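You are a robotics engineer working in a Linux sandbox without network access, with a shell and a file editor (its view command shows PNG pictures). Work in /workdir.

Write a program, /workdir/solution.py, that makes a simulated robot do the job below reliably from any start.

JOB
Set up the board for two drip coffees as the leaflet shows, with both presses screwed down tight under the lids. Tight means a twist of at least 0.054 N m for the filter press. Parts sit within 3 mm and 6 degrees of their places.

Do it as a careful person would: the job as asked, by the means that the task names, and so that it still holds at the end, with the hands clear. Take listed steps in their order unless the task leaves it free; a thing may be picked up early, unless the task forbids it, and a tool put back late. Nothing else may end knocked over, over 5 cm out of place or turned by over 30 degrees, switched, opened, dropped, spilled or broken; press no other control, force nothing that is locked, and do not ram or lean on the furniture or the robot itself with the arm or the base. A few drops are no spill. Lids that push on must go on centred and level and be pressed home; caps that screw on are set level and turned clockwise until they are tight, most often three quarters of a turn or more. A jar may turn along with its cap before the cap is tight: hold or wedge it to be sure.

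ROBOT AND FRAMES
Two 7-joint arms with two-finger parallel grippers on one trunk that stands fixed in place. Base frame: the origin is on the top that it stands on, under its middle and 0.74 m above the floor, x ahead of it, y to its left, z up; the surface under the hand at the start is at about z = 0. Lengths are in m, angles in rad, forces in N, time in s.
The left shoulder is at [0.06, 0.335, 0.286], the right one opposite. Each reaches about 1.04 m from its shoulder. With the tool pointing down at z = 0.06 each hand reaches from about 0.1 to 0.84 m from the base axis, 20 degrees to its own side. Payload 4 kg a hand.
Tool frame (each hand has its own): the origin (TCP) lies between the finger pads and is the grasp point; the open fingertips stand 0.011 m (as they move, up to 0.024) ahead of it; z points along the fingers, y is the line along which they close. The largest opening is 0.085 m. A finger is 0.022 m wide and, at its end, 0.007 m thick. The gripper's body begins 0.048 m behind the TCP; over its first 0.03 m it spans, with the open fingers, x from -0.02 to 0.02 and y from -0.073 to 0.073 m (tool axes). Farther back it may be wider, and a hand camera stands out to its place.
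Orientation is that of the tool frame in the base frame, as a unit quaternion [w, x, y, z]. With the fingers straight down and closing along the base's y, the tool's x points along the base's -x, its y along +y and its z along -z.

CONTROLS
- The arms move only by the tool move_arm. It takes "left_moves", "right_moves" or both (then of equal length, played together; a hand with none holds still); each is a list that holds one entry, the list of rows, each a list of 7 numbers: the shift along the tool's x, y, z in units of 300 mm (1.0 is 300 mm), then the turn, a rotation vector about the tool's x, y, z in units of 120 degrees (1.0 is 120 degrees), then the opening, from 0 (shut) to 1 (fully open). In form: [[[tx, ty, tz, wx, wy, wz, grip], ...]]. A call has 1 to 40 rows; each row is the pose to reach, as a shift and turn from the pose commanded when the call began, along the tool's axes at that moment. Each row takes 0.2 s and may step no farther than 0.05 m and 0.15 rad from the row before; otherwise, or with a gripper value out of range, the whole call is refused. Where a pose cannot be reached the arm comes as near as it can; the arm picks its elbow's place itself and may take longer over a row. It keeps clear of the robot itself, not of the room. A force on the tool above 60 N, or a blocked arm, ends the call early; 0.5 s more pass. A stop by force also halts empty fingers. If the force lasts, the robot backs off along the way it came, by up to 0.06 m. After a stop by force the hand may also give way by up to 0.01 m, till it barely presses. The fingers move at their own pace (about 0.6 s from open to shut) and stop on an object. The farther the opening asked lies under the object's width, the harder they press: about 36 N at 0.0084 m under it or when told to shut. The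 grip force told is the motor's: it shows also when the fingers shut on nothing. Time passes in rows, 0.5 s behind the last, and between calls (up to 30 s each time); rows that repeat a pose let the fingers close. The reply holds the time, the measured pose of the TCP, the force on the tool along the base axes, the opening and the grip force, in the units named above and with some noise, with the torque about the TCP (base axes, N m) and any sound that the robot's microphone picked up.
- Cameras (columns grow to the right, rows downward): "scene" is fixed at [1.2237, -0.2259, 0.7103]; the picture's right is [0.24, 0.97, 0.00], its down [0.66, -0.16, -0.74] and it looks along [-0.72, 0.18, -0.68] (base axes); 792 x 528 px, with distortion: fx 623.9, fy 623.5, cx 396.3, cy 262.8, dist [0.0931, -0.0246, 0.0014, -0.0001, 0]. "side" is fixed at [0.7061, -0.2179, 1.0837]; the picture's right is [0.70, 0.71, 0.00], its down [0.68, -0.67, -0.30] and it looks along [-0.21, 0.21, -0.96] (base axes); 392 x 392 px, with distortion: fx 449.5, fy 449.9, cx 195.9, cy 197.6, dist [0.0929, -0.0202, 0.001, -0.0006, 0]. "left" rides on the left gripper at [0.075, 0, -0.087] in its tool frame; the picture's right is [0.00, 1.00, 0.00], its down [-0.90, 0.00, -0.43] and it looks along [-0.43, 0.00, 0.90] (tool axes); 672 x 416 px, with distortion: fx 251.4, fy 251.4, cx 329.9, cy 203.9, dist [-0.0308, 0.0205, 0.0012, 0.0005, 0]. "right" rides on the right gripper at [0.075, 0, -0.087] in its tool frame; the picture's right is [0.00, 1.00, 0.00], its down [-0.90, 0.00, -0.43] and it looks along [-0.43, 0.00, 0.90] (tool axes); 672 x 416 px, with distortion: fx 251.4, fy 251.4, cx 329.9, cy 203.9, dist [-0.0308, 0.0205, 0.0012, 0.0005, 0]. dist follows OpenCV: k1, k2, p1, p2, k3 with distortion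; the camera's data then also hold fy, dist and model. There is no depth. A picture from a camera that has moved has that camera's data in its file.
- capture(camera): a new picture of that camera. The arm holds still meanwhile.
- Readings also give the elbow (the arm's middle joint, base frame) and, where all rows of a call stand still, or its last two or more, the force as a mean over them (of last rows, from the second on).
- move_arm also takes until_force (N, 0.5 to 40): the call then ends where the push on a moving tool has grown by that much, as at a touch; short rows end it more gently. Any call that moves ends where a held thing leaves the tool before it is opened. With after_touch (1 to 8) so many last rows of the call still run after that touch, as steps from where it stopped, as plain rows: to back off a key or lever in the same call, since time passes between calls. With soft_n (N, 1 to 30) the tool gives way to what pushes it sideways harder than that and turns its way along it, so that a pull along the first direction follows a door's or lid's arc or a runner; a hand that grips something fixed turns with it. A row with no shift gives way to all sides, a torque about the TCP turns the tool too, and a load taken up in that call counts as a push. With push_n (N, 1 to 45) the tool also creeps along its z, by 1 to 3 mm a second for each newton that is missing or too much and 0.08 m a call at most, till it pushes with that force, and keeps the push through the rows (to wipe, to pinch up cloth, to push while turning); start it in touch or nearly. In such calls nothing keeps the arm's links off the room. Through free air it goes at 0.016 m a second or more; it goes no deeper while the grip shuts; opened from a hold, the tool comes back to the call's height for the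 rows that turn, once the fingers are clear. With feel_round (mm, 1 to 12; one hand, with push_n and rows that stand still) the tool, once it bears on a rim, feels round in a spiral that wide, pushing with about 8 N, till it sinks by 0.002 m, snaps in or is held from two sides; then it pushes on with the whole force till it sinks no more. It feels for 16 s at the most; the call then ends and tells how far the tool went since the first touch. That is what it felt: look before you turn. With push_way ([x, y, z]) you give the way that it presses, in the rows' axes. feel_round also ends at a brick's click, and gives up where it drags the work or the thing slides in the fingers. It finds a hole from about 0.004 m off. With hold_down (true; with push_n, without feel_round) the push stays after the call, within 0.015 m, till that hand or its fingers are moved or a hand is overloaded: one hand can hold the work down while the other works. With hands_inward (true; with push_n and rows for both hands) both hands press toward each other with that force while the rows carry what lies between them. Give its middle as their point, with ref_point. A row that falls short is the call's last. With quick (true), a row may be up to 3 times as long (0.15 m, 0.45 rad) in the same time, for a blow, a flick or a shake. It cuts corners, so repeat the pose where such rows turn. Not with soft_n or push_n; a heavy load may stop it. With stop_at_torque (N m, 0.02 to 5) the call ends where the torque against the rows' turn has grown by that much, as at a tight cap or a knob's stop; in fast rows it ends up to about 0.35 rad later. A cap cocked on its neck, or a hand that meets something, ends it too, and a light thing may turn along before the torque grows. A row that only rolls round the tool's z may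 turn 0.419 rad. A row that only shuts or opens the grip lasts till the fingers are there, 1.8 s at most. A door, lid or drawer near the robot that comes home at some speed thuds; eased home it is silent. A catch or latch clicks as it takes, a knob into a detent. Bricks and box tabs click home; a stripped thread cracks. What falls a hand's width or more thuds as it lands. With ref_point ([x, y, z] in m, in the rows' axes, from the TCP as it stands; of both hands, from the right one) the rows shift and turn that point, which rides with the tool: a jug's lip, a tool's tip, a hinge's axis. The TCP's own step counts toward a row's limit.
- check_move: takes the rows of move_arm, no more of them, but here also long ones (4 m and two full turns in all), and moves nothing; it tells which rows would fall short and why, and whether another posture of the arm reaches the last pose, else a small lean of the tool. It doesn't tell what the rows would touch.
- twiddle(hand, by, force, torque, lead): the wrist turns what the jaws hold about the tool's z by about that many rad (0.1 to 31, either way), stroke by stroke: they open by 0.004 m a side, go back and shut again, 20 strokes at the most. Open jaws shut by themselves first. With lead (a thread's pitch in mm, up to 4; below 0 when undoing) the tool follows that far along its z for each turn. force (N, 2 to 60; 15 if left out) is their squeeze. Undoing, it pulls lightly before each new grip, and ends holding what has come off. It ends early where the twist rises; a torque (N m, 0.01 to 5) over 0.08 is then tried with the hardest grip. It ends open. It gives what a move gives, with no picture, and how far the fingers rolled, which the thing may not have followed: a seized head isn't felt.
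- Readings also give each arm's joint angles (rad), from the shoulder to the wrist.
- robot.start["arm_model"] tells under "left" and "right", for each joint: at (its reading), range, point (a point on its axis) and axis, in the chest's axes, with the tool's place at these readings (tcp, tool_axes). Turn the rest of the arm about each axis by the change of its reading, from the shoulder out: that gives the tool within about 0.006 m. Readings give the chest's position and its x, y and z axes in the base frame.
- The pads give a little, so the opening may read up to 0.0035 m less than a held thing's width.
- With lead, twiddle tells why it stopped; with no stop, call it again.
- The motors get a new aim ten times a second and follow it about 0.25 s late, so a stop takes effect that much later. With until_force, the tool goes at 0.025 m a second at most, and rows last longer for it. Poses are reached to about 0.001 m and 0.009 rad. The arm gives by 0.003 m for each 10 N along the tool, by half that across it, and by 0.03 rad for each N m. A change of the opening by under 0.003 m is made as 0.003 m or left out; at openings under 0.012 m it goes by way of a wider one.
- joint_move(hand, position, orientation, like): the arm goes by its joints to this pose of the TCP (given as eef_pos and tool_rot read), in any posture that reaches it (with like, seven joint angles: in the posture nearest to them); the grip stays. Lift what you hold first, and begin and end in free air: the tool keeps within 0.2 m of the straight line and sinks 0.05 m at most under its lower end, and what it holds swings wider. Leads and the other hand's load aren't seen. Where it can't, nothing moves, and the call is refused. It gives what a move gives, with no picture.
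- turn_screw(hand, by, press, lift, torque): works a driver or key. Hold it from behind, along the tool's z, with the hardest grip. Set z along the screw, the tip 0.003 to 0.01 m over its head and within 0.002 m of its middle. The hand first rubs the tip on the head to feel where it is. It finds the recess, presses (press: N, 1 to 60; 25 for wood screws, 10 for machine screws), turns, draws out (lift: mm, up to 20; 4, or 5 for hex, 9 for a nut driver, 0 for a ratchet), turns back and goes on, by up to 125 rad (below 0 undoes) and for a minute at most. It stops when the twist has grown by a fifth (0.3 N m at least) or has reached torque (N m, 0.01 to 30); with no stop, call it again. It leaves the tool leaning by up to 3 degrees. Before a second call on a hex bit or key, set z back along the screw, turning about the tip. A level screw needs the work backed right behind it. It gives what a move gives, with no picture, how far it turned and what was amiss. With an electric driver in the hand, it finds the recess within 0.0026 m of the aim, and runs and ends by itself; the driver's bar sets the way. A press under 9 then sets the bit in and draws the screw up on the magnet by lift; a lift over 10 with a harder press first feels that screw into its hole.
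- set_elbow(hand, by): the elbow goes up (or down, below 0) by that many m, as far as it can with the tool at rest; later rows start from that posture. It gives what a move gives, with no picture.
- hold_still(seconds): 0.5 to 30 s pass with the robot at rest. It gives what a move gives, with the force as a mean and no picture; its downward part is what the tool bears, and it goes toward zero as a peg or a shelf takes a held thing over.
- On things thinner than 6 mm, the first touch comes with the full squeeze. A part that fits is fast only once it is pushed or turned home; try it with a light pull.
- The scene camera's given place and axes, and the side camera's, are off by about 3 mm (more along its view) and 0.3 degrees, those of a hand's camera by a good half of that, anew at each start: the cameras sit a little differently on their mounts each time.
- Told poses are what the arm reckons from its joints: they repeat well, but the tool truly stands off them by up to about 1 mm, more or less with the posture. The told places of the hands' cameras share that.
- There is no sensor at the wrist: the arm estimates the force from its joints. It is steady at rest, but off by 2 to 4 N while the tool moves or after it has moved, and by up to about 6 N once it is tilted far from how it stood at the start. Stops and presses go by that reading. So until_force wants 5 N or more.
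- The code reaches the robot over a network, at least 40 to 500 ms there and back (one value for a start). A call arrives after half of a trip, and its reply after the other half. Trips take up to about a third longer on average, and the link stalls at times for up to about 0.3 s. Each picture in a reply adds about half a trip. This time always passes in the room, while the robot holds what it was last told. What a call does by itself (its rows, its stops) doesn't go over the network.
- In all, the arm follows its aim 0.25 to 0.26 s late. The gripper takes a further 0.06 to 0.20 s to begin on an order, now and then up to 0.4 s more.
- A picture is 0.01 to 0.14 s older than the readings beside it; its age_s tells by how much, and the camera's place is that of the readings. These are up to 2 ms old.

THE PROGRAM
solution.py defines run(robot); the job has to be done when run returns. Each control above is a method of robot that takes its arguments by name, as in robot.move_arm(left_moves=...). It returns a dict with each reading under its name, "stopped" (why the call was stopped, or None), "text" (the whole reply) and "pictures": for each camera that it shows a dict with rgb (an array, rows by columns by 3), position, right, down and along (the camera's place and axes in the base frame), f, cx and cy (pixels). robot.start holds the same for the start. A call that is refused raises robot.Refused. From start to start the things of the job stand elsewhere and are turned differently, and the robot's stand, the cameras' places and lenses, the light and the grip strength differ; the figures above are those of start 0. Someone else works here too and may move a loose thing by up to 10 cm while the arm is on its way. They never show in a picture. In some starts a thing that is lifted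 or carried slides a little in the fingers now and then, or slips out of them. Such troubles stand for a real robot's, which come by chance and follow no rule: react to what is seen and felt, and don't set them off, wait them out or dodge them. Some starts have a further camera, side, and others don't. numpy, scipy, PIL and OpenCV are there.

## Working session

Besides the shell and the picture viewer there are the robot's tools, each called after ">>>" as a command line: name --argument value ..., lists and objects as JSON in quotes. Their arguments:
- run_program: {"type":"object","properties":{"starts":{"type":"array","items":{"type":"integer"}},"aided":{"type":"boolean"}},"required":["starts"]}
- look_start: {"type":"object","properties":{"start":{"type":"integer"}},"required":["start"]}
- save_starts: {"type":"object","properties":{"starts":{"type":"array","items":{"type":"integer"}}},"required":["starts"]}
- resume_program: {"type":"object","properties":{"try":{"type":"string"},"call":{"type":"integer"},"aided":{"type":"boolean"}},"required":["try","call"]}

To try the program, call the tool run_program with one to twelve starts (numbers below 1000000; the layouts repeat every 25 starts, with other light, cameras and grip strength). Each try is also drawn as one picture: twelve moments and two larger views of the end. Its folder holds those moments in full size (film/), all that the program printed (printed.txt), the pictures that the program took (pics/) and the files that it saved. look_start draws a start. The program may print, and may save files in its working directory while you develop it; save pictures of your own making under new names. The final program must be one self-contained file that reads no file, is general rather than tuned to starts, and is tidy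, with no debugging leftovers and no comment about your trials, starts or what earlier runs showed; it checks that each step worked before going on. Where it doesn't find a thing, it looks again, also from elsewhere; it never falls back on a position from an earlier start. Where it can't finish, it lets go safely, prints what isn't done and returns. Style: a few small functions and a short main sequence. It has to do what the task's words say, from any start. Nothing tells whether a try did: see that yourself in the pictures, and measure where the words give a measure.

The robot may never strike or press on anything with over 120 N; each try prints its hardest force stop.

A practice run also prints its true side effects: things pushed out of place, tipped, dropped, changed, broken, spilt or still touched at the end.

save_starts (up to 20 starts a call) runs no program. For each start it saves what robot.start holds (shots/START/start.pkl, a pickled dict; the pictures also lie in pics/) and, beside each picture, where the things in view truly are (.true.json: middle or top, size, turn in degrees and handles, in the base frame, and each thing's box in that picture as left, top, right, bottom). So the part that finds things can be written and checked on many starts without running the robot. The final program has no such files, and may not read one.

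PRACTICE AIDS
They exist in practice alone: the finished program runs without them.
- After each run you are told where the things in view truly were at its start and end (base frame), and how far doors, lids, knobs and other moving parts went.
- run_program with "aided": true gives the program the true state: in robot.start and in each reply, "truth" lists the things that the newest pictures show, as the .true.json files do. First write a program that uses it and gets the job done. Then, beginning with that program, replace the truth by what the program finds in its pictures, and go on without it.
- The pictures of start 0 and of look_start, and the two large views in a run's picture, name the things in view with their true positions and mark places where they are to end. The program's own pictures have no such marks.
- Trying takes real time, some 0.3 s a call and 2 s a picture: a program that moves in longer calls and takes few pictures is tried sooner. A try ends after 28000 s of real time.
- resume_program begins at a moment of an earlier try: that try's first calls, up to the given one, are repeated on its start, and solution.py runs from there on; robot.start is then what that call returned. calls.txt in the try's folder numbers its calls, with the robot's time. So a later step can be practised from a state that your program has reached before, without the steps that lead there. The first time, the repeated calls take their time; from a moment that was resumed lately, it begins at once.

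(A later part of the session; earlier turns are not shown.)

View /workdir/runs/039_start47/film.png

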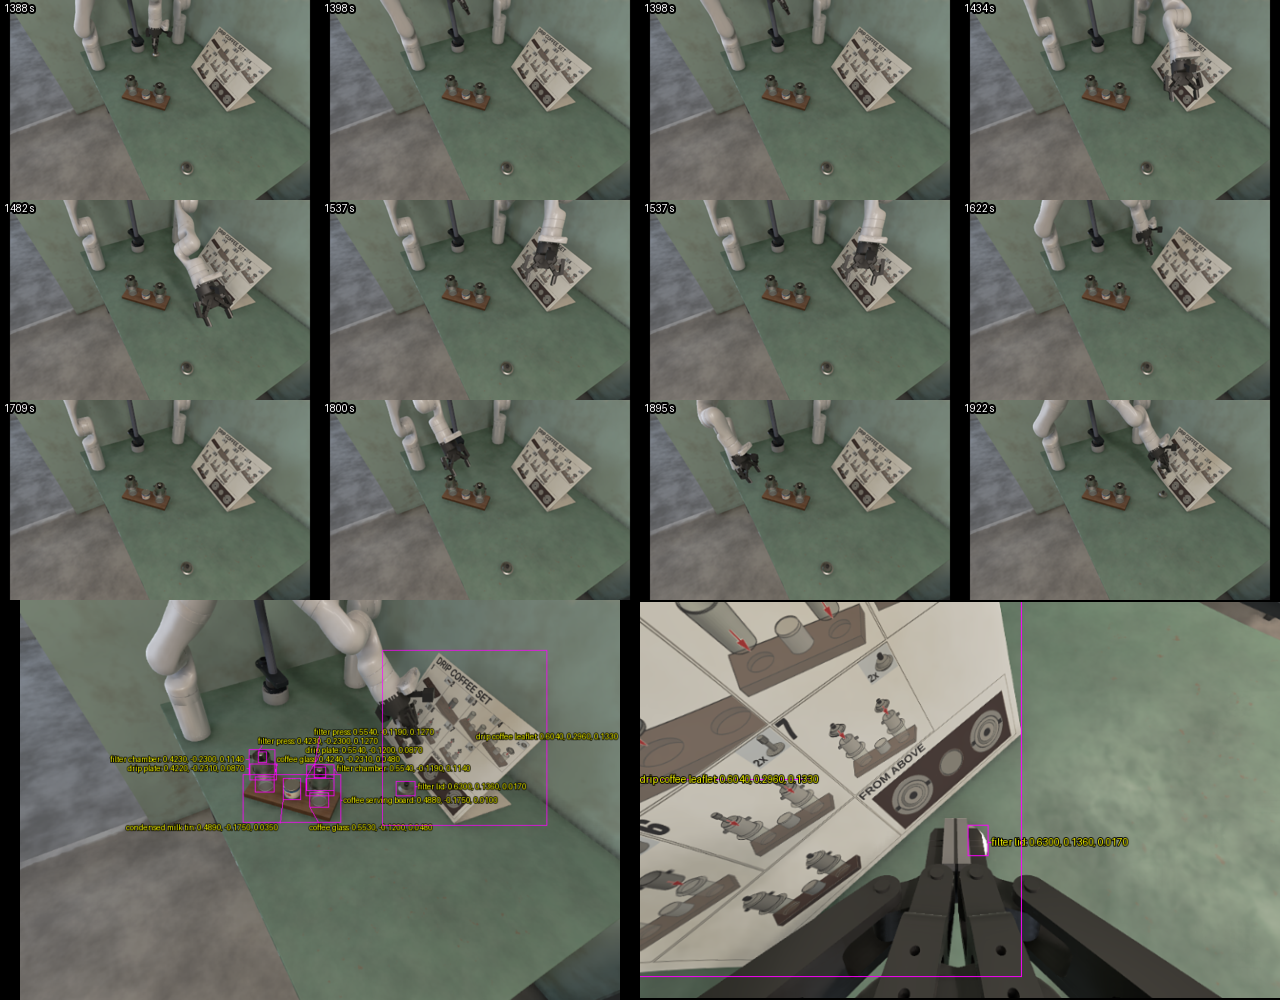

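```bash
cd /workdir; cat mk.sh; wc -l dev/p*.py; cat dev/p0_head.py dev/p1_geom.py dev/p2_vision.py
```

```text
cd /workdir; cat dev/p0_head.py dev/p1_geom.py dev/p2_vision.py dev/p3_arm.py dev/p4_skills.py dev/p9_dev.py > solution.py; python3 -c "import ast;ast.parse(open('/workdir/solution.py').read())"; python3 -m pyflakes solution.py 2>/dev/null | head
   97 dev/p0_head.py
  140 dev/p1_geom.py
   37 dev/p2_truth.py
  263 dev/p2_vision.py
  264 dev/p3_arm.py
  554 dev/p4_skills.py
   35 dev/p9_dev.py
   57 dev/pf.py
 1447 total
"""Set up the board for two drip coffees: tin, glasses, plates, chambers, presses, lids.

A pose is [x, y, z, heading, tilt]: the fingers close level and across the heading, the
hand camera stands out along it, and the tool leans from the vertical towards it by tilt.
Lengths are in m and angles in rad.
"""
from collections import namedtuple
from contextlib import suppress
from dataclasses import dataclass, field, replace
from functools import cached_property

import cv2
import numpy as np
from scipy.optimize import least_squares
from scipy.spatial.transform import Rotation

# width: between the pads; tips: lowest fingertip height over the part's foot; seat: height
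# of its foot once assembled; match: least ring score from afar; shade: range of its top's log
# brightness against the table; rings: (radius, height) of the edges that show from above.
Kind = namedtuple("Kind", "radius height width tips seat match shade rings")
KINDS = {
    "tin": Kind(0.024, 0.046, 0.048, 0.026, 0.012, 0.77, (-0.15, 2), [(0.024, 0.046)]),
    "glass": Kind(0.029, 0.072, 0.057, 0.046, 0.012, 0.66, (-0.3, 0.35), [(0.0274, 0.072)]),
    "plate": Kind(0.038, 0.018, 0.058, 0.009, 0.078, 0.63, (-0.4, 2), [(0.0382, 0.008), (0.0278, 0.0175)]),
    "chamber": Kind(0.037, 0.055, 0.051, 0.035, 0.086, 0.75, (-4, -0.55), [(0.0243, 0.055)]),
    "press": Kind(0.022, 0.045, 0.016, 0.035, 0.1075, 0.56, (-0.3, 2), [(0.0222, 0.002), (0.007, 0.045)]),
    "lid": Kind(0.028, 0.033, 0.015, 0.023, 0.136, 0.6, (-1.2, 0.05), [(0.0282, 0.007), (0.007, 0.033)]),
}
# A part that has fallen over is gripped across the circle at the height waist. lean: of its axis
# from upright; turn: enough of that for it to settle on its foot; rings, sides: its edges.
Fall = namedtuple("Fall", "radius height width waist lean turn match rings sides")
FALLS = {
    "glass": Fall(0.047, 0.058, 0.0545, 0.04, 1.5, 1.35, 0.25, [(0.0217, 0), (0.0212, 0.0087), (0.027, 0.071)],
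                  [(0.0222, 0.004, 0.0272, 0.066)]),
    "chamber": Fall(0.045, 0.055, 0.051, 0.014, np.pi / 2, 1.1, 0.2, [(0.025, 0)],
                    [(0.0252, z0, 0.0252, z1) for z0, z1 in ((0.004, 0.019), (0.019, 0.034), (0.048, 0.054))]
                    + [(0.028, z, 0.033, z) for z in (0.0375, 0.0445)]),
    "press": Fall(0.045, 0.042, 0.0444, 0.001, 1.885, 1.35, 0.52, [(0.0215, 0.001)],
                  [(0.0045, 0.012, 0.0045, 0.029), (0.0073, 0.036, 0.0073, 0.043)]),
    "lid": Fall(0.029, 0.045, 0.0564, 0.007, 2.25, 1.5, 0.4, [(0.02, 0), (0.0286, 0.007)], []),
}
STEPS = [("tin", 0)] + [(name, slot) for name in list(KINDS)[1:] for slot in (-1, 1)]
BOARD = np.array([0.135, 0.05, 0.02])      # half length, half width, top
PITCH = 0.085                              # from recess to recess
RECESS = [(0.0253, 0)]                     # its edge, as a ring
MARGINS = [(x, y, BOARD[2]) for x in (-0.125, -0.045, 0.045, 0.125) for y in (-0.04, 0.04)]
LEAFLET = np.array([0.21, 0.097, 0.265])   # half length, half depth, top
SLOPE = np.radians(60)                     # of the leaflet's sheet
HANDLE_AXIS, HANDLE_TOP = 0.041, 0.047     # over the chamber's foot
KNOB_TOP = 0.149                           # of a press that is screwed down
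THREAD = 8 * np.pi                         # turn of a press from its first bite to its stop
LEAD = 0.001                               # its way down in one full turn

SHOULDERS = {"left": np.array([0.06, 0.33, 0.286]), "right": np.array([0.06, -0.33, 0.286])}
UPPER_ARM, FOREARM, HAND = 0.4208, 0.3143, 0.3095
SPAN = (0.255, 0.728)                      # from shoulder to wrist
JOINT_LIMITS = np.array([(-2.8, -0.18, 0.28, -2.9, -1.95, -2.95), (2.8, 2.0, 2.5, 2.9, 1.95, 2.95)])
EASY_ROLLS = [1.35, 2.65]                  # of forearm and hand, for poses to work in
JOINT_SENSES = {"left": [-1, 1, 1, 1, 1, 1], "right": [1, 1, 1, -1, 1, -1]}
STIFFNESS = 2000                           # N/m along the tool
FULL_OPENING = 0.085
LENS, SIGHT = np.array([0.075, 0, -0.087]), np.array([-0.43, 0, 0.9])   # hand camera, tool frame
HOVER = 0.09
ASIDE = 0.06                               # the hand draws back so far to look straight down
PAST_WAIST = 0.008                         # the fingertips reach so far past a fallen part's axis
RIM_GRIP = 0.1675                          # TCP height on a press's knob, fingertips over the rim
TILTS = np.radians([0, 10, 20, 30, 38, 45, 51, 57, -10, -20, -30])
TILT_LIMITS = np.radians([-42, 56])
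UP = np.array([0, 0, 1.0, 0, 0])
TURN = np.array([0, 0, 0, 1.0, 0])
# The robot's post, pole and arm columns as upright cylinders: x, y, z, radius, half height.
TRUNK = ([(0, 0, 0, 0.055, 0.09), (0.045, 0, 0, 0.035, 0.09), (-0.06, 0, 0, 0.04, 0.09)]
         + [(0.018 - 0.23 * z, 0, z, 0.024, 0.03) for z in np.arange(0.11, 0.8, 0.06)]
         + [(x, y, 0, 0.06, 0.36) for x, y, _ in SHOULDERS.values()])
CHANCE = np.random.default_rng(0)
Sighting = namedtuple("Sighting", "name foot weight eye")


class Trouble(Exception):
    """A step did not work out."""


@dataclass(eq=False)
class Part:
    name: str
    foot: np.ndarray                       # of a fallen part: the point under its waist
    yaw: float = 0.0                       # of a chamber's handles, or towards a fallen part's foot
    fallen: bool = False
    slot: int = None                       # the recess it is assembled in, if any
    turned: float = 0.0                    # how far a press has been screwed in
    strained: float = 0.0                  # how far it has taken its chamber along under a hard push

    @property
    def kind(self):
        return (FALLS if self.fallen else KINDS)[self.name]


# ---------------------------------------------------------------- geometry

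def wrap(angle, period=2 * np.pi):
    return (angle + period / 2) % period - period / 2


def direction(angle):
    return np.stack([np.cos(angle), np.sin(angle), np.zeros_like(angle)], -1)


def on_table(place, points):
    """Points given in the frame [x, y, yaw] of a thing on the table, in the base frame."""
    place, points = np.asarray(place, float)[..., None, :], np.asarray(points, float)
    along, across = direction(place[..., 2]), direction(place[..., 2] + np.pi / 2)
    return place * [1, 1, 0] + points[:, :1] * along + points[:, 1:2] * across + points * [0, 0, 1]


def tool_axes(poses):
    """The tool's x, y and z as the columns of a matrix for each pose."""
    ahead, tilt, up = direction(poses[..., 3]), poses[..., 4:5], UP[:3]
    x, z = ahead * np.cos(tilt) + up * np.sin(tilt), ahead * np.sin(tilt) - up * np.cos(tilt)
    return np.stack([x, np.cross(z, x), z], -1)


def backed_off(poses, by):
    out = np.array(poses, float)
    out[..., :3] -= by * tool_axes(out)[..., 2]
    return out


def finger_lead(opening):
    """How far the fingertips stand ahead of the TCP."""
    return np.sqrt(0.057 ** 2 - ((opening - 0.0118) / 2) ** 2) - 0.0327


def to_polar(side, poses):
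    """Azimuth, radius and height of the wrist from the shoulder, relative heading, tilt."""
    x, y, z = np.moveaxis(backed_off(poses, HAND)[..., :3] - SHOULDERS[side], -1, 0)
    azimuth = np.arctan2(y, x)
    return np.stack([azimuth, np.hypot(x, y), z, wrap(poses[..., 3] - azimuth), poses[..., 4]], -1)


def from_polar(side, polar):
    azimuth, radius, z, turn, tilt = np.moveaxis(np.asarray(polar, float), -1, 0)
    x, y, shoulder_z = SHOULDERS[side]
    wrist = [x + radius * np.cos(azimuth), y + radius * np.sin(azimuth), shoulder_z + z]
    return backed_off(np.stack(wrist + [azimuth + turn, tilt], -1), -HAND)


def within_span(polar):
    """Polar poses with the radius cut to what the arm spans without leaning backwards."""
    polar = np.array(polar)
    z = polar[:, 2]
    near, far, upright = np.sqrt(np.maximum(
        [(SPAN[0] + 0.001) ** 2 - z ** 2, (SPAN[1] - 0.001) ** 2 - z ** 2, FOREARM ** 2 - (z - 0.415) ** 2], 0))
    polar[:, 1] = np.clip(polar[:, 1], np.maximum(near, upright - 0.07), far)
    return polar


def detours(ends):
    """Ways between two polar poses, as the height to rise to and poses to pass; plain ones first."""
    for radius in (None, 0.4, 0.3, 0.2):
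        for height in (0.18, 0.24, 0.3, 0.36, 0.42):
            level = height + HAND - SHOULDERS["left"][2]
            yield height, [(azimuth, radius, level, turn, 0) for azimuth, _, _, turn, _ in ends if radius]
    for swerve in CHANCE.normal(size=(60, 2, 5)) * [0.3, 0.1, 0.07, 0.4, 0.2]:
        yield 0.14, ends + swerve + UP * 0.15


def posture(side, poses, roll=0.0):
    """Joint angles for poses, with the elbow up and the forearm's roll near the given one.

    The third joint stays at zero and is left out.
    """
    azimuth, radius, z = to_polar(side, poses)[:, :3].T
    cosine = (radius ** 2 + z ** 2 - UPPER_ARM ** 2 - FOREARM ** 2) / (2 * UPPER_ARM * FOREARM)
    elbow = np.arccos(np.clip(cosine, -1, 1))
    shoulder = np.arctan2(radius, z) - np.arctan2(FOREARM * np.sin(elbow), UPPER_ARM + FOREARM * np.cos(elbow))
    forearm = Rotation.from_euler("ZY", np.c_[azimuth, shoulder + elbow])
    wrist = (forearm.inv() * Rotation.from_matrix(tool_axes(poses) * [-1, -1, 1])).as_euler("ZYZ")
    flipped = abs(wrap(wrist[:, 0] - roll)) > np.pi / 2
    wrist[flipped] = wrap(wrist[flipped] * [1, -1, 1] + [np.pi, 0, np.pi])
    return np.c_[azimuth, shoulder, elbow, wrist]


def limbs(side, joints):
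    """Elbow, wrist, TCP and the tool's axes for joint angles."""
    upper_arm = Rotation.from_euler("ZY", joints[:, :2])
    forearm = upper_arm * Rotation.from_euler("Y", joints[:, 2:3])
    axes = (forearm * Rotation.from_euler("ZYZ", joints[:, 3:])).as_matrix() * [-1, -1, 1]
    elbow = SHOULDERS[side] + upper_arm.apply([0, 0, UPPER_ARM])
    wrist = elbow + forearm.apply([0, 0, FOREARM])
    return elbow, wrist, wrist + HAND * axes[:, :, 2], axes


def hand_balls(opening):
    """Balls (x, y, z, radius) in the tool frame: fingers, links, the camera's view, body, camera."""
    tip, pad, link = finger_lead(opening), opening / 2 + 0.006, 0.042 + 0.27 * opening
    balls = [(x, s * pad, tip - z, 0.008)
             for s in (-1, 1) for x in (-0.005, 0.005) for z in (0.008, 0.022)]
    balls += [(0, s * (pad + 0.004), tip - 0.04, 0.016) for s in (-1, 1)]
    balls += [(0, s * (link - 0.005), z, 0.021) for s in (-1, 1) for z in (-0.05, -0.075)]
    balls += [(0.04, 0, -0.04, 0.012), (0, 0, -0.075, 0.03), (0.07, 0, -0.1, 0.026), (-0.035, 0, -0.1, 0.028)]
    balls += [(0.055, y, -0.15, 0.028) for y in (-0.028, 0.028)]
    balls += [(0, 0, z, 0.05) for z in np.linspace(-0.125, -HAND, 4)]
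    return np.array(balls)


def arm_balls(side, joints, balls):
    """Centres and radii in the base frame of the hand's balls, followed by the arm's."""
    elbow, wrist, tcp, axes = limbs(side, joints)
    hand = tcp[:, None] + balls[:, :3] @ axes.transpose(0, 2, 1)
    links = [SHOULDERS[side] + t * (elbow - SHOULDERS[side]) for t in (0.55, 0.7, 0.85, 1)]
    links += [elbow + t * (wrist - elbow) for t in (0.25, 0.5, 0.75)]
    return np.hstack([hand, np.stack(links, 1)]), np.r_[balls[:, 3], [0.05] * len(links)]


def faces(place, normals, offsets):
    """The planes of a convex block that stands at [x, y, yaw], as rows of normal and offset."""
    normals = on_table([0, 0, place[2]], normals)
    return np.c_[normals, offsets + normals[:, :2] @ place[:2]]


def grasp_poses(part, foot, headings, tilt, tips):
    """Poses that hold a part standing at foot, with the lowest finger corner at tips."""
    poses = np.stack(np.broadcast_arrays(*foot, headings, tilt), -1).astype(float)
    axes = tool_axes(poses)
    corner = 0.011 * np.clip(poses[..., 4:5] / 0.8, -1, 1)
    poses[..., :3] += corner * axes[..., 0] - finger_lead(part.kind.width) * axes[..., 2]
    poses[..., 2] += tips + (0.011 - abs(corner[..., 0])) * abs(np.sin(poses[..., 4]))
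    return poses


def tip_height(part, headings):
    """A chamber is held above its handles unless they point along the fingers' gap."""
    if part.name != "chamber":
        return np.full(np.shape(headings), part.kind.tips)
    return np.where(abs(wrap(headings - part.yaw, np.pi)) < 0.45, part.kind.tips, HANDLE_TOP)


# ---------------------------------------------------------------- seeing

class View:
    """A picture as log brightness and redness, with its camera moved by a known error."""

    def __init__(self, picture, mount=np.zeros(6)):
        self.picture = picture
        axes = np.array([picture["right"], picture["down"], picture["along"]]).T
        self.position = picture["position"] + axes @ mount[:3]
        self.axes = axes @ Rotation.from_rotvec(mount[3:]).as_matrix()

    @cached_property
    def image(self):
        red, green, blue = cv2.split(np.log(np.float32(self.picture["rgb"]) + 12))
        return cv2.merge([(red + green + blue) / 3, red - green])

    def pixels(self, points):
        x, y, z = np.moveaxis((points - self.position) @ self.axes, -1, 0)
        x, y = x / np.maximum(z, 1e-3), y / np.maximum(z, 1e-3)
        camera, r = self.picture, np.minimum(x * x + y * y, 2.6)
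        k1, k2, p1, p2, k3 = camera.get("dist", np.zeros(5))
        scale = 1 + r * (k1 + r * (k2 + r * k3)) + 2 * np.clip(p1 * y + p2 * x, -0.1, 0.1)
        return np.stack([camera["cx"] + camera["f"] * (x * scale + p2 * r),
                         camera["cy"] + camera.get("fy", camera["f"]) * (y * scale + p1 * r)], -1)

    def plan(self, points):
        """The picture at a grid of points; NaN where it doesn't show them."""
        return cv2.remap(self.image, np.float32(self.pixels(points)), None, cv2.INTER_LINEAR,
                         borderValue=(np.nan, np.nan))


def grid(centre, reach, step):
    """A level square of points; x grows with the column and y with the row."""
    marks = step * np.arange(-round(reach / step), round(reach / step) + 1)
    return np.stack(np.broadcast_arrays(marks, marks[:, None], 0), -1) + centre


def frame(left, right, low, high, gap):
    """Pairs of points along a rectangle's sides: those within it, then those around it."""
    pairs = []
    for inset in (gap, -gap):
        pairs.append([(x, y) for x in np.linspace(left, right, 7)[1:-1] for y in (low + inset, high - inset)]
                     + [(x, y) for y in np.linspace(low, high, 5)[1:-1] for x in (left + inset, right - inset)])
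    return np.array(pairs)


def board_outline(gap):
    x, y, z = BOARD
    return np.insert(frame(-x, x, -y, y, gap), 2, z, axis=2)


def leaflet_outline(gap):
    """The pale sheet against the room, and against the dark plan view printed on it."""
    sheet = np.hstack([frame(-LEAFLET[0], LEAFLET[0], 0, 0.3, min(gap, 0.012)),
                       frame(0.01, 0.193, 0.013, 0.079, min(gap, 0.007))[::-1]])
    sheet[1, :16] = frame(-LEAFLET[0], LEAFLET[0], 0, 0.3, gap)[1]
    return sheet @ [(1, 0, 0), (0, np.cos(SLOPE), np.sin(SLOPE))] + [0, -LEAFLET[1], 0.003]


def search(views, outline, channels):
    """The place [x, y, yaw] where an outline stands out most in brightness and redness."""
    places = np.mgrid[0:1:0.025, -0.6:0.6:0.025, -np.pi:np.pi:np.pi / 12].reshape(3, -1).T
    steps = np.mgrid[-1:2, -1:2, -5:6:5].reshape(3, -1).T
    for gap in 0.03 * 0.7 ** np.arange(7):
        points = np.float32(on_table(places, outline(gap).reshape(-1, 3)))
        score = 0
        for view in views:
            seen = np.vstack([view.plan(part) for part in np.array_split(points, 4)]) @ channels
            score += np.nan_to_num(np.clip(np.subtract(*np.hsplit(seen, 2)), -1, 1)).mean(1)
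        best = places[np.argsort(-score)[:600]]
        places = np.unique((best[:, None] + steps * gap / 3).reshape(-1, 3), axis=0)
    return best[0]


def find_leaflet(views):
    return search(views, leaflet_outline, np.float32([2.5, 2.5]))


def find_board(views):
    return search(views, board_outline, np.float32([0, 1.6]))


def edge_field(image, pixel):
    """Edges as vectors at twice their normal's angle, up to 1 long; pixel: the picture's, in cells."""
    image = cv2.GaussianBlur(image * np.float32([1, 2]), (0, 0), 0.6 * pixel)
    down, right = np.nan_to_num(np.gradient(image, axis=(0, 1))) * pixel
    edges = ((right + 1j * down) ** 2).sum(-1) / ((right ** 2 + down ** 2).sum(-1) + 0.03 ** 2)
    return np.float32(np.dstack([edges.real, edges.imag]))


def ring_map(view, rings, centre, reach, step):
    """For a thing at each point of a grid: how well edges run along its rings, up to 1."""
    maps = []
    for radius, height in rings:
        margin, point = round(radius / step) + 4, centre + [0, 0, height]
        pixel = max(step, np.linalg.norm(point - view.position) / view.picture["f"])
        edges = edge_field(view.plan(grid(point, (round(reach / step) + margin) * step, step)), pixel / step)
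        spokes = grid(0, margin * step, step) @ [1, 1j, 0]
        band = np.exp(-0.5 * ((abs(spokes) - radius) / (0.9 * pixel)) ** 2)
        kernel = band * np.exp(2j * np.angle(spokes)) / band.sum()
        maps.append(cv2.matchTemplate(edges, np.float32(np.dstack([kernel.real, kernel.imag])), cv2.TM_CCORR))
    return np.average(maps, 0, np.sqrt(rings)[:, 0])


def centred(view, ring, foot):
    """The place near foot about which the picture of a ring is most alike all the way round."""
    radii = ring[0] + np.linspace(-0.0018, 0.0018, 13)
    spokes = radii[:, None, None] * direction(np.linspace(0, 2 * np.pi, 90, endpoint=False)) + [0, 0, ring[1]]
    for reach in (0.0024, 0.0005):
        feet = grid(foot, reach, reach / 5).reshape(-1, 3)
        plans = view.plan(feet[:, None] + spokes.reshape(-1, 3)).reshape(len(feet), len(radii), -1, 2)
        slopes = np.nan_to_num(np.tanh((plans[:, 2:] - plans[:, :-2]) * [5, 10]))
        foot = feet[(slopes.mean(2) ** 2).sum((1, 2)).argmax()]
    return foot


def locate(view, rings, guess, reach):
    """The foot of the thing with these rings within reach of the guess; None if it isn't there."""
    scores = ring_map(view, rings, guess, reach, 0.001)
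    LAST.append(scores.max())
    if scores.max() > 0.5:
        return centred(view, rings[0], grid(guess, reach, 0.001).reshape(-1, 3)[scores.argmax()])
LAST=[]


def handle_yaw(view, foot):
    """The direction in which a chamber's two dark handles stand out from it."""
    yaws = np.arange(0, np.pi, 0.005)
    spokes = direction(yaws[:, None, None] + [[0], [np.pi]])
    axis = foot + spokes * np.linspace(0.029, 0.036, 8)[:, None] + [0, 0, HANDLE_AXIS]
    across = np.cross(spokes, axis - view.position)
    across /= np.linalg.norm(across, axis=-1, keepdims=True)
    outer, inner = (np.array([view.plan((axis + side * across).reshape(len(yaws), -1, 3))[..., 0]
                              for side in (-offset, offset)]) for offset in (0.005, 0.003))
    edges = np.nan_to_num(np.tanh(2 * (outer - inner))).reshape(2, len(yaws), 2, -1).mean(-1)
    return yaws[(edges.min(0) + edges.mean(0)).sum(-1).argmax()]


def sight(view, part, reach):
    """Note where the part stands in the view."""
    foot = locate(view, part.kind.rings, part.foot, reach)
    if foot is None:
        raise Trouble(f"a {part.name} is not where it was")
    part.foot = foot
    if part.name == "chamber":
        part.yaw = handle_yaw(view, foot)


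def sight_seat(view, table, slot):
    """The middle of what takes the next part in a slot: the recess, or the rim on top."""
    if rim := table.rim(slot):
        sight(view, rim, 0.02)
        return rim.foot * [1, 1, 0]
    seen = locate(view, RECESS, table.recess(slot) + [0, 0, BOARD[2]], 0.02)
    if seen is None:
        raise Trouble("the board is not where it was")
    return seen * [1, 1, 0]


def sightings(view, level=0.0):
    """All that looks like a part standing at this level, by its rings and the colour of its top."""
    centre = view.position - view.axes[:, 2] * (view.position[2] - level) / view.axes[2, 2]
    points = grid(centre, 0.4, 0.002)
    for name, kind in KINDS.items():
        scores = ring_map(view, kind.rings, centre, 0.4, 0.002)
        peaks = (scores > kind.match) & (scores == cv2.dilate(scores, np.ones((15, 15))))
        radius, height = kind.rings[-1]
        for foot, score in zip(points[peaks], scores[peaks]):
            top, around = (np.nanmedian(view.plan(grid(foot + [0, 0, z], reach, reach / 5)), (0, 1))
                           for reach, z in ((0.55 * radius, height), (0.08, 0)))
            shade, redness = top - around
            if kind.shade[0] < shade < kind.shade[1] and redness < (0.12 if name == "glass" else 0.42):
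                yield Sighting(name, foot, score - kind.match + 0.1, view.position)


def add_parts(table, seen, least):
    """Give the table the parts that it lacks, first those that most sightings agree on."""
    while seen := [s for s in seen if table.lacks(s.name) and table.could_show(s)]:
        groups = [[o for o in seen if o.name == s.name and np.linalg.norm(o.foot - s.foot) < 0.01] for s in seen]
        supports = [sum(s.weight for s in group) for group in groups]
        if max(supports) < least:
            return
        best = groups[np.argmax(supports)]
        table.parts.append(Part(best[0].name, np.mean([s.foot for s in best], 0)))
        table.parts[-1].support=sum(s.weight for s in best)


def odd_spots(views, table):
    """Spots clear of all known things that look less green than the table around, plainest first."""
    spots, walls = table.spots(np.mgrid[-0.7:0.7:0.008, -0.65:0:0.008]), table.walls()
    spots = spots[(table.gap(spots, 0.012) > 0) & (spots @ walls[:, :3].T < walls[:, 3]).all(1)]
    circle = direction(np.linspace(0, 2 * np.pi, 12, endpoint=False))
    inner, outer = (np.array([view.plan(spots[:, None] + radius * circle + [0, 0, 0.02])[..., 1] for view in views])
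                    for radius in (0.008, 0.05))
    redness = np.ma.median(np.ma.masked_invalid(inner.mean(-1, keepdims=True) - outer), 0).filled(0)
    redness[np.transpose([table.gap(spots + 0.05 * spoke, 0.01) < 0 for spoke in circle])] = 1
    spots = spots[np.argsort(-np.sort(redness)[:, 1] - 2 * np.minimum(table.gap(spots, 0), 0.025))]
    for _ in range(10):
        yield spots[0]
        spots = spots[np.linalg.norm(spots - spots[0], axis=1) > 0.05]


def fallen_edges(fall, places, eye):
    """Lines along the edges of a part that lies with its waist at x, y and its foot towards yaw."""
    lines = [direction(np.linspace(0, 2 * np.pi, 17)) * radius + [0, 0, height] for radius, height in fall.rings]
    lines += [np.linspace((s * r0, 0, h0), (s * r1, 0, h1), 17) for r0, h0, r1, h1 in fall.sides for s in (-1, 1)]
    waist = places * [1, 1, 0] + [0, 0, fall.width / 2 * np.sin(fall.lean)]
    axis = np.cos(fall.lean) * UP[:3] - np.sin(fall.lean) * direction(places[:, 2])
    across = np.cross(axis, waist - eye)
    across /= np.linalg.norm(across, axis=1, keepdims=True)
    axes = np.stack([across, np.cross(axis, across), axis], 1)
    return (waist - fall.waist * axis)[:, None, None] + np.array(lines) @ axes[:, None]


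def edge_match(view, lines, blur):
    """How well the picture's edges run along each line, up to 1."""
    edges = cv2.GaussianBlur(edge_field(view.image, 1), (0, 0), blur)
    pixels = np.float32(view.pixels(lines))
    pieces = np.diff(pixels, axis=2) @ [1, 1j] + 1e-6
    middles = (pixels[:, :, 1:] + pixels[:, :, :-1]).reshape(len(lines), -1, 2) / 2
    seen = (cv2.remap(edges, middles, None, cv2.INTER_LINEAR) @ [1, 1j]).reshape(pieces.shape)
    return -(seen * pieces.conj() ** 2 / abs(pieces)).real.sum(-1) / abs(pieces).sum(-1)


def find_fallen(views, name, spot):
    """The best fit of a fallen part near a spot in close views, and by how much it beats the bar."""
    fall, yaws, level = FALLS[name], np.arange(0, 2 * np.pi, np.pi / 12)[:, None, None], spot * UP[:3]
    places = (grid(spot - level, 0.024, 0.006) + direction(yaws) * (KINDS[name].height / 2 - fall.waist)
              + yaws[..., None] * UP[:3])
    steps = np.mgrid[-1:2, -1:2, -30:31:30].reshape(3, -1).T
    for gap in 0.006 * 0.7 ** np.arange(6):
        places = np.unique(places.reshape(-1, 3), axis=0)
        matches = np.mean([edge_match(view, fallen_edges(fall, places, view.position - level) + level, 500 * gap)
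                           for view in views], 0)
        scores = 0.7 * matches.mean(1) + 0.3 * matches.min(1)
        best = places[np.argsort(-scores)[:150]]
        places = best[:, None] + steps * gap / 3
    print("fallen", name, spot.round(3), best[0].round(3), scores.max().round(2), matches[scores.argmax()].round(2))
    return scores.max() - fall.match, Part(name, best[0] * [1, 1, 0] + level, best[0, 2], fallen=True)


def fit_mount(pictures, board):
    """The hand camera's error and the board's place that explain the recesses in the pictures."""
    recesses = np.array([(slot * PITCH, 0, BOARD[2]) for slot in (-1, 0, 1)])

    def misses(values, marks):
        pixels = [View(picture, values[:6]).pixels(on_table(values[6:], recess[None])) - pixel
                  for picture, recess, pixel in marks]
        return np.r_[np.ravel(pixels) / 0.4, values[:6] / [0.002, 0.002, 0.004, 0.003, 0.003, 0.003]]

    values = np.r_[np.zeros(6), board]
    for reach in (0.02, 0.004, 0.003):
        marks = [(view.picture, recess, view.pixels(seen))
                 for view in (View(picture, values[:6]) for picture in pictures)
                 for recess, guess in zip(recesses, on_table(values[6:], recesses))
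                 if (seen := locate(view, RECESS, guess, reach)) is not None]
        if len(marks) < 10:
            raise Trouble("the board's recesses are not in sight")
        values = least_squares(misses, values, args=(marks,), loss="soft_l1", x_scale=0.001).x
    print("marks", len(marks), np.abs(misses(values, marks)).mean().round(2), (values[:6] * 1000).round(1))
    return values[:6], values[6:]
```

```bash
cd /workdir; cat dev/p3_arm.py
```

```text
# ---------------------------------------------------------------- the table and the arms

@dataclass
class Table:
    """Where things stand, as last seen. Board and leaflet are placed by [x, y, yaw]."""
    leaflet: np.ndarray
    board: np.ndarray
    free_points: list
    parts: list = field(default_factory=list)

    def recess(self, slot):
        return on_table(self.board, [(slot * PITCH, 0, 0)])[0]

    def spots(self, mesh):
        """The points of a mesh that is given along the leaflet and towards it."""
        return on_table(self.leaflet, np.insert(mesh.reshape(2, -1).T, 2, 0, axis=1))

    def stack(self, slot):
        return sorted((p for p in self.parts if p.slot == slot), key=lambda p: p.kind.seat)

    def rim(self, slot):
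        """The topmost part in a slot, but for a press, which sits inside its chamber."""
        return next((p for p in self.stack(slot)[::-1] if p.name != "press"), None)

    def top(self, slot):
        rim = self.rim(slot)
        return rim.foot[2] + rim.kind.height if rim else BOARD[2]

    def loose(self, name=None):
        return [p for p in self.parts if p.slot is None and name in (None, p.name)]

    def lacks(self, name):
        return sum(p.name == name for p in self.parts) < sum(step[0] == name for step in STEPS)

    def could_bear(self, foot, radius):
        """Whether a thing has room to rest there, on the table or on the board."""
        back_wall = self.walls()[2]
        return (self.gap(foot + [0, 0, radius + 0.001], radius) > 0 and back_wall[:3] @ foot < back_wall[3]
                and (foot[2] < 0.001 or self.gap(foot, 0.002) < 0))

    def could_show(self, sighting):
        """Whether a part could stand there, and nothing known lies in the line of sight."""
        height = KINDS[sighting.name].rings[0][1]
        top = sighting.foot + [0, 0, height]
        sight_line = top + np.outer(np.linspace(-height, 0.4, 60), sighting.eye - top) / (sighting.eye - top)[2]
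        return self.could_bear(sighting.foot, 0.015) and self.gap(sight_line, 0).min() > -0.005

    def move_board(self, place):
        """Note a new place for the board and all on it; its ends keep their nearest sense."""
        turn = wrap(place[2] - self.board[2], np.pi)
        self.board = np.r_[place[:2], self.board[2] + turn]
        for part in self.parts:
            if part.slot is not None:
                part.foot[:2], part.yaw = self.recess(part.slot)[:2], part.yaw + turn

    def blocks(self):
        """The board and the wedge of the leaflet, each as its planes."""
        sides = [(1, 0, 0), (-1, 0, 0), (0, 1, 0)]
        slope = (0, -np.sin(SLOPE), np.cos(SLOPE))
        reach = [*LEAFLET[[0, 0, 1, 2]], LEAFLET[1] * np.sin(SLOPE) + 0.002]
        return [faces(self.board, sides + [(0, -1, 0), (0, 0, 1)], BOARD[[0, 0, 1, 1, 2]]),
                faces(self.leaflet, sides + [(0, 0, 1), slope], reach)]

    def walls(self):
        """Where walls may be: behind the leaflet, and past the outermost things at both ends."""
        along = (np.array(self.free_points) - self.leaflet * [1, 1, 0]) @ direction(self.leaflet[2])
        ends = [max(along.max(), LEAFLET[0]) + 0.125, max(-along.min(), LEAFLET[0]) + 0.125]
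        return faces(self.leaflet, [(1, 0, 0), (-1, 0, 0), (0, 1, 0)], ends + [0.13])

    def gap(self, centres, radii, more=(), skip=None):
        """The gap between each ball and the nearest thing, but for parts that stand at skip."""
        parts = [p for p in self.parts if skip is None or np.hypot(*(p.foot - skip)[:2]) > 0.02]
        posts = np.array(TRUNK + list(more) + [(*p.foot, p.kind.radius, p.kind.height) for p in parts])
        x, y, z = np.moveaxis(centres[..., None, :] - posts[:, :3], -1, 0)
        gap = np.maximum(np.hypot(x, y) - posts[:, 3], abs(z) - posts[:, 4]).min(-1)
        for planes in self.blocks():
            gap = np.minimum(gap, (centres @ planes[:, :3].T - planes[:, 3]).max(-1))
        return gap - radii


class Arm:
    """One arm: its moves, its grip and its camera. The other arm rests while it works."""

    def __init__(self, robot, side, table):
        self.robot, self.side, self.table = robot, side, table
        self.reply = robot.start
        self.aim = self.pose()             # the pose last commanded, which rows start from
        self.opening = FULL_OPENING
        self.other = self.rest_pose = self.load = None
        self.resting = False
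        self.load_offset = np.zeros(3)     # the held part's foot in the tool frame
        self.load_tilt = 0.0               # the tool's tilt at which that part is upright
        self.mount = np.zeros(6)           # the camera's error: shift and turn in its own axes

    def reading(self, name):
        return np.array(self.reply[f"{self.side}_{name}"])

    def pose(self):
        axes = Rotation.from_quat(np.roll(self.reading("tool_rot"), -1)).as_matrix()
        heading = np.arctan2(axes[0, 1], -axes[1, 1])
        return np.r_[self.reading("eef_pos"), heading, np.arctan2(axes[:, 2] @ direction(heading), -axes[2, 2])]

    def azimuth(self, point):
        x, y = np.moveaxis(np.asarray(point)[..., :2] - SHOULDERS[self.side][:2], -1, 0)
        return np.arctan2(y, x)

    def rows(self, poses):
        axes = tool_axes(self.aim)
        turns = Rotation.from_matrix(axes.T @ tool_axes(poses)).as_rotvec() / np.radians(120)
        grip = np.full(len(poses), self.opening / FULL_OPENING)
        return {f"{self.side}_moves": [np.c_[(poses[:, :3] - self.aim[:3]) @ axes / 0.3, turns, grip].tolist()]}

    def move(self, path, step=0.045, **options):
        """Take the tool straight through one pose or several. Tell whether it got to the end."""
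        self.resting = False
        path = np.vstack([self.aim, path])
        path[:, 3] = np.unwrap(path[:, 3])
        change = np.diff(path, axis=0)
        turns = np.linalg.norm(change[:, 3:], axis=1)
        length = np.r_[0, np.maximum(np.linalg.norm(change[:, :3], axis=1) / step, turns / 0.125).cumsum()]
        marks = np.linspace(0, length[-1], int(length[-1]) + 2)[1:]
        poses = np.stack([np.interp(marks, length, column) for column in path.T], 1)
        for part in np.array_split(poses, -(-len(poses) // (40 if turns.sum() < 2.9 else 22))):
            self.reply = self.robot.move_arm(**self.rows(part), **options)
            if "commanded pose is now the measured one" in self.reply["text"]:
                self.aim = self.pose()
                return False
            if self.reply["stopped"]:
                line = np.linspace(self.aim, part[-1], 1000)
                miss = line - self.pose()
                self.aim = line[(np.linalg.norm(miss[:, :3], axis=1) + 0.02 * abs(wrap(miss[:, 3]))).argmin()]
                return False
            self.aim = part[-1]
        return True

    def go(self, path, **options):
        if not self.move(path, **options):
            raise Trouble(f"the {self.side} arm was stopped on its way")

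    def swing(self, joints):
        """Go to a posture by the joints, which keeps the elbow up."""
        _, _, (tcp,), (axes,) = limbs(self.side, joints[None])
        like = np.insert(joints * JOINT_SENSES[self.side], 2, 0)
        orientation = np.roll(Rotation.from_matrix(axes).as_quat(), 1)
        self.reply = self.robot.joint_move(hand=self.side, position=tcp.tolist(),
                                           orientation=orientation.tolist(), like=like.tolist())
        self.aim, self.resting = self.pose(), False
        if self.reply["stopped"]:
            raise Trouble(f"the {self.side} arm was stopped on its way")

    def grip(self, opening):
        self.opening = opening
        self.reply = self.robot.move_arm(**self.rows(self.aim[None]))

    def holds(self, part):
        return abs(self.reading("gripper_width") - part.kind.width) < (0.01 if part.fallen else 0.003)

    def balls(self):
        if self.load is None:
            return hand_balls(self.opening)
        kind = self.load.kind
        middle = self.load_offset + tool_axes(np.r_[0, 0, 0, 0, self.load_tilt])[2] * kind.height / 2
        return np.vstack([hand_balls(kind.width), [*middle, np.hypot(kind.radius, kind.height / 2)]])

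    def room(self, joints, balls, skip=None):
        """The least gap around hand and arm in each posture; negative where it can't be taken."""
        other = []
        if self.other.rest_pose is not None:
            other_joints = posture(self.other.side, self.other.rest_pose[None])
            (centres,), radii = arm_balls(self.other.side, other_joints, hand_balls(FULL_OPENING)[-8:])
            other = np.c_[centres, radii + 0.02, radii + 0.02]
        able = ((joints > JOINT_LIMITS[0]) & (joints < JOINT_LIMITS[1])).all(1)
        room = np.full(len(joints), -1.0)
        if able.any():
            centres, radii = arm_balls(self.side, joints[able], balls)
            walls = self.table.walls()
            to_walls = (walls[:, 3] - centres[:, :len(balls)] @ walls[:, :3].T).min(-1) - balls[:, 3]
            room[able] = np.c_[self.table.gap(centres, radii, other, skip), to_walls].min(1)
        return room

    def rank(self, ways, costs, balls, skip=None):
        """Those ways (a few poses each) that are free, with their costs, the best first."""
        joints = posture(self.side, ways.reshape(-1, 5))
        room = self.room(joints, balls, skip) * (abs(joints[:, [3, 5]]) < EASY_ROLLS).all(1)
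        room = room.reshape(len(ways), -1).min(1)
        costs = costs + 60 * np.maximum(0.02 - room, 0)
        return [(costs[i], ways[i]) for i in np.argsort(costs) if room[i] > 0.004]

    def route(self, goal):
        """Up, round the shoulder and down, as low and as straight as leaves room."""
        ends, balls = np.array([self.aim, goal]), self.balls()
        polar, roll = to_polar(self.side, ends), self.reading("joint angles")[4] * JOINT_SENSES[self.side][3]
        enough = min(0.03, self.room(posture(self.side, ends), balls).min() - 0.003)
        best, best_room = None, min(0.008, enough)
        for height, between in detours(polar):
            tops = polar + np.maximum(height - ends[:, 2:3], 0) * UP
            up, down = (from_polar(self.side, within_span(np.linspace(*leg, 10)))
                        for leg in zip(polar, tops))
            vias = from_polar(self.side, within_span([tops[0], *between, tops[1]]))
            vias = posture(self.side, vias, roll * np.eye(len(vias))[0])
            sweep = np.linspace(vias[:-1], vias[1:], 30).reshape(-1, 6)
            room = self.room(np.vstack([posture(self.side, np.vstack([up, down])), sweep]), balls).min()
            if room > best_room:
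                best, best_room = (up, vias, down[::-1]), room
            if room >= enough:
                break
        return best

    def follow(self, up, vias, down):
        if np.ptp(up, axis=0).max() > 0.004:
            self.go(up)
        for first, last in zip(vias, vias[1:]):
            for joints in np.linspace(first, last, int(np.linalg.norm((last - first)[:5]) / 1.1) + 2)[1:]:
                self.swing(joints)
        self.aim = down[0]
        if np.ptp(down, axis=0).max() > 0:
            self.go(down)

    def hop(self, goal):
        """Go straight to a pose nearby, if the way is free. Tell whether it was."""
        line = np.linspace(self.aim, goal + TURN * (self.aim[3] + wrap(goal[3] - self.aim[3]) - goal[3]), 16)
        if (np.linalg.norm((goal - self.aim)[:3]) > 0.1 or np.ptp(tool_axes(line)[..., 2], axis=0).max() > 0.15
                or self.room(posture(self.side, line), self.balls()).min() < 0.008):
            return False
        self.go(goal)
        return True

    def raise_elbow(self):
        """Rows let the elbow drift sideways, where its room has not been checked."""
        (elbow,), *_ = limbs(self.side, posture(self.side, self.aim[None]))
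        if np.linalg.norm(self.reading("elbow") - elbow) > 0.06:
            self.reply = self.robot.set_elbow(hand=self.side, by=0.2)

    def travel(self, ranked):
        """Go to the first pose of the best way that can be followed, and return that way."""
        if self.other.rest_pose is not None:
            self.other.rest()
        self.raise_elbow()
        for _, way in ranked[:12]:
            try:
                if not self.hop(way[0]):
                    if not (route := self.route(way[0])):
                        continue
                    self.follow(*route)
                if not self.robot.check_move(**self.rows(way)).get(f"{self.side} hand would fall short"):
                    return way
            except self.robot.Refused as refusal:
                print("REFUSED", refusal)
        raise Trouble(f"the {self.side} arm finds no way")

    def unfold(self):
        """Turn the camera outwards, so that the wrist can roll either way, and go to rest."""
        position = self.pose()[:3] * [1, 1, 0] + [0, 0, 0.36]
        self.swing(posture(self.side, np.r_[position, self.azimuth(position), 0][None])[0])
        self.rest()

    def rest(self):
        """Wait high up, clear of the table and of the other arm."""
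        if not self.resting:
            poses = from_polar(self.side, [(a, 0.27, 0.58, 0, np.pi / 2) for a in np.linspace(-0.9, 0.9, 13)])
            self.rest_pose = self.travel(self.rank(poses[:, None], abs(wrap(poses[:, 3])), self.balls()))[0]
            self.resting = True
```

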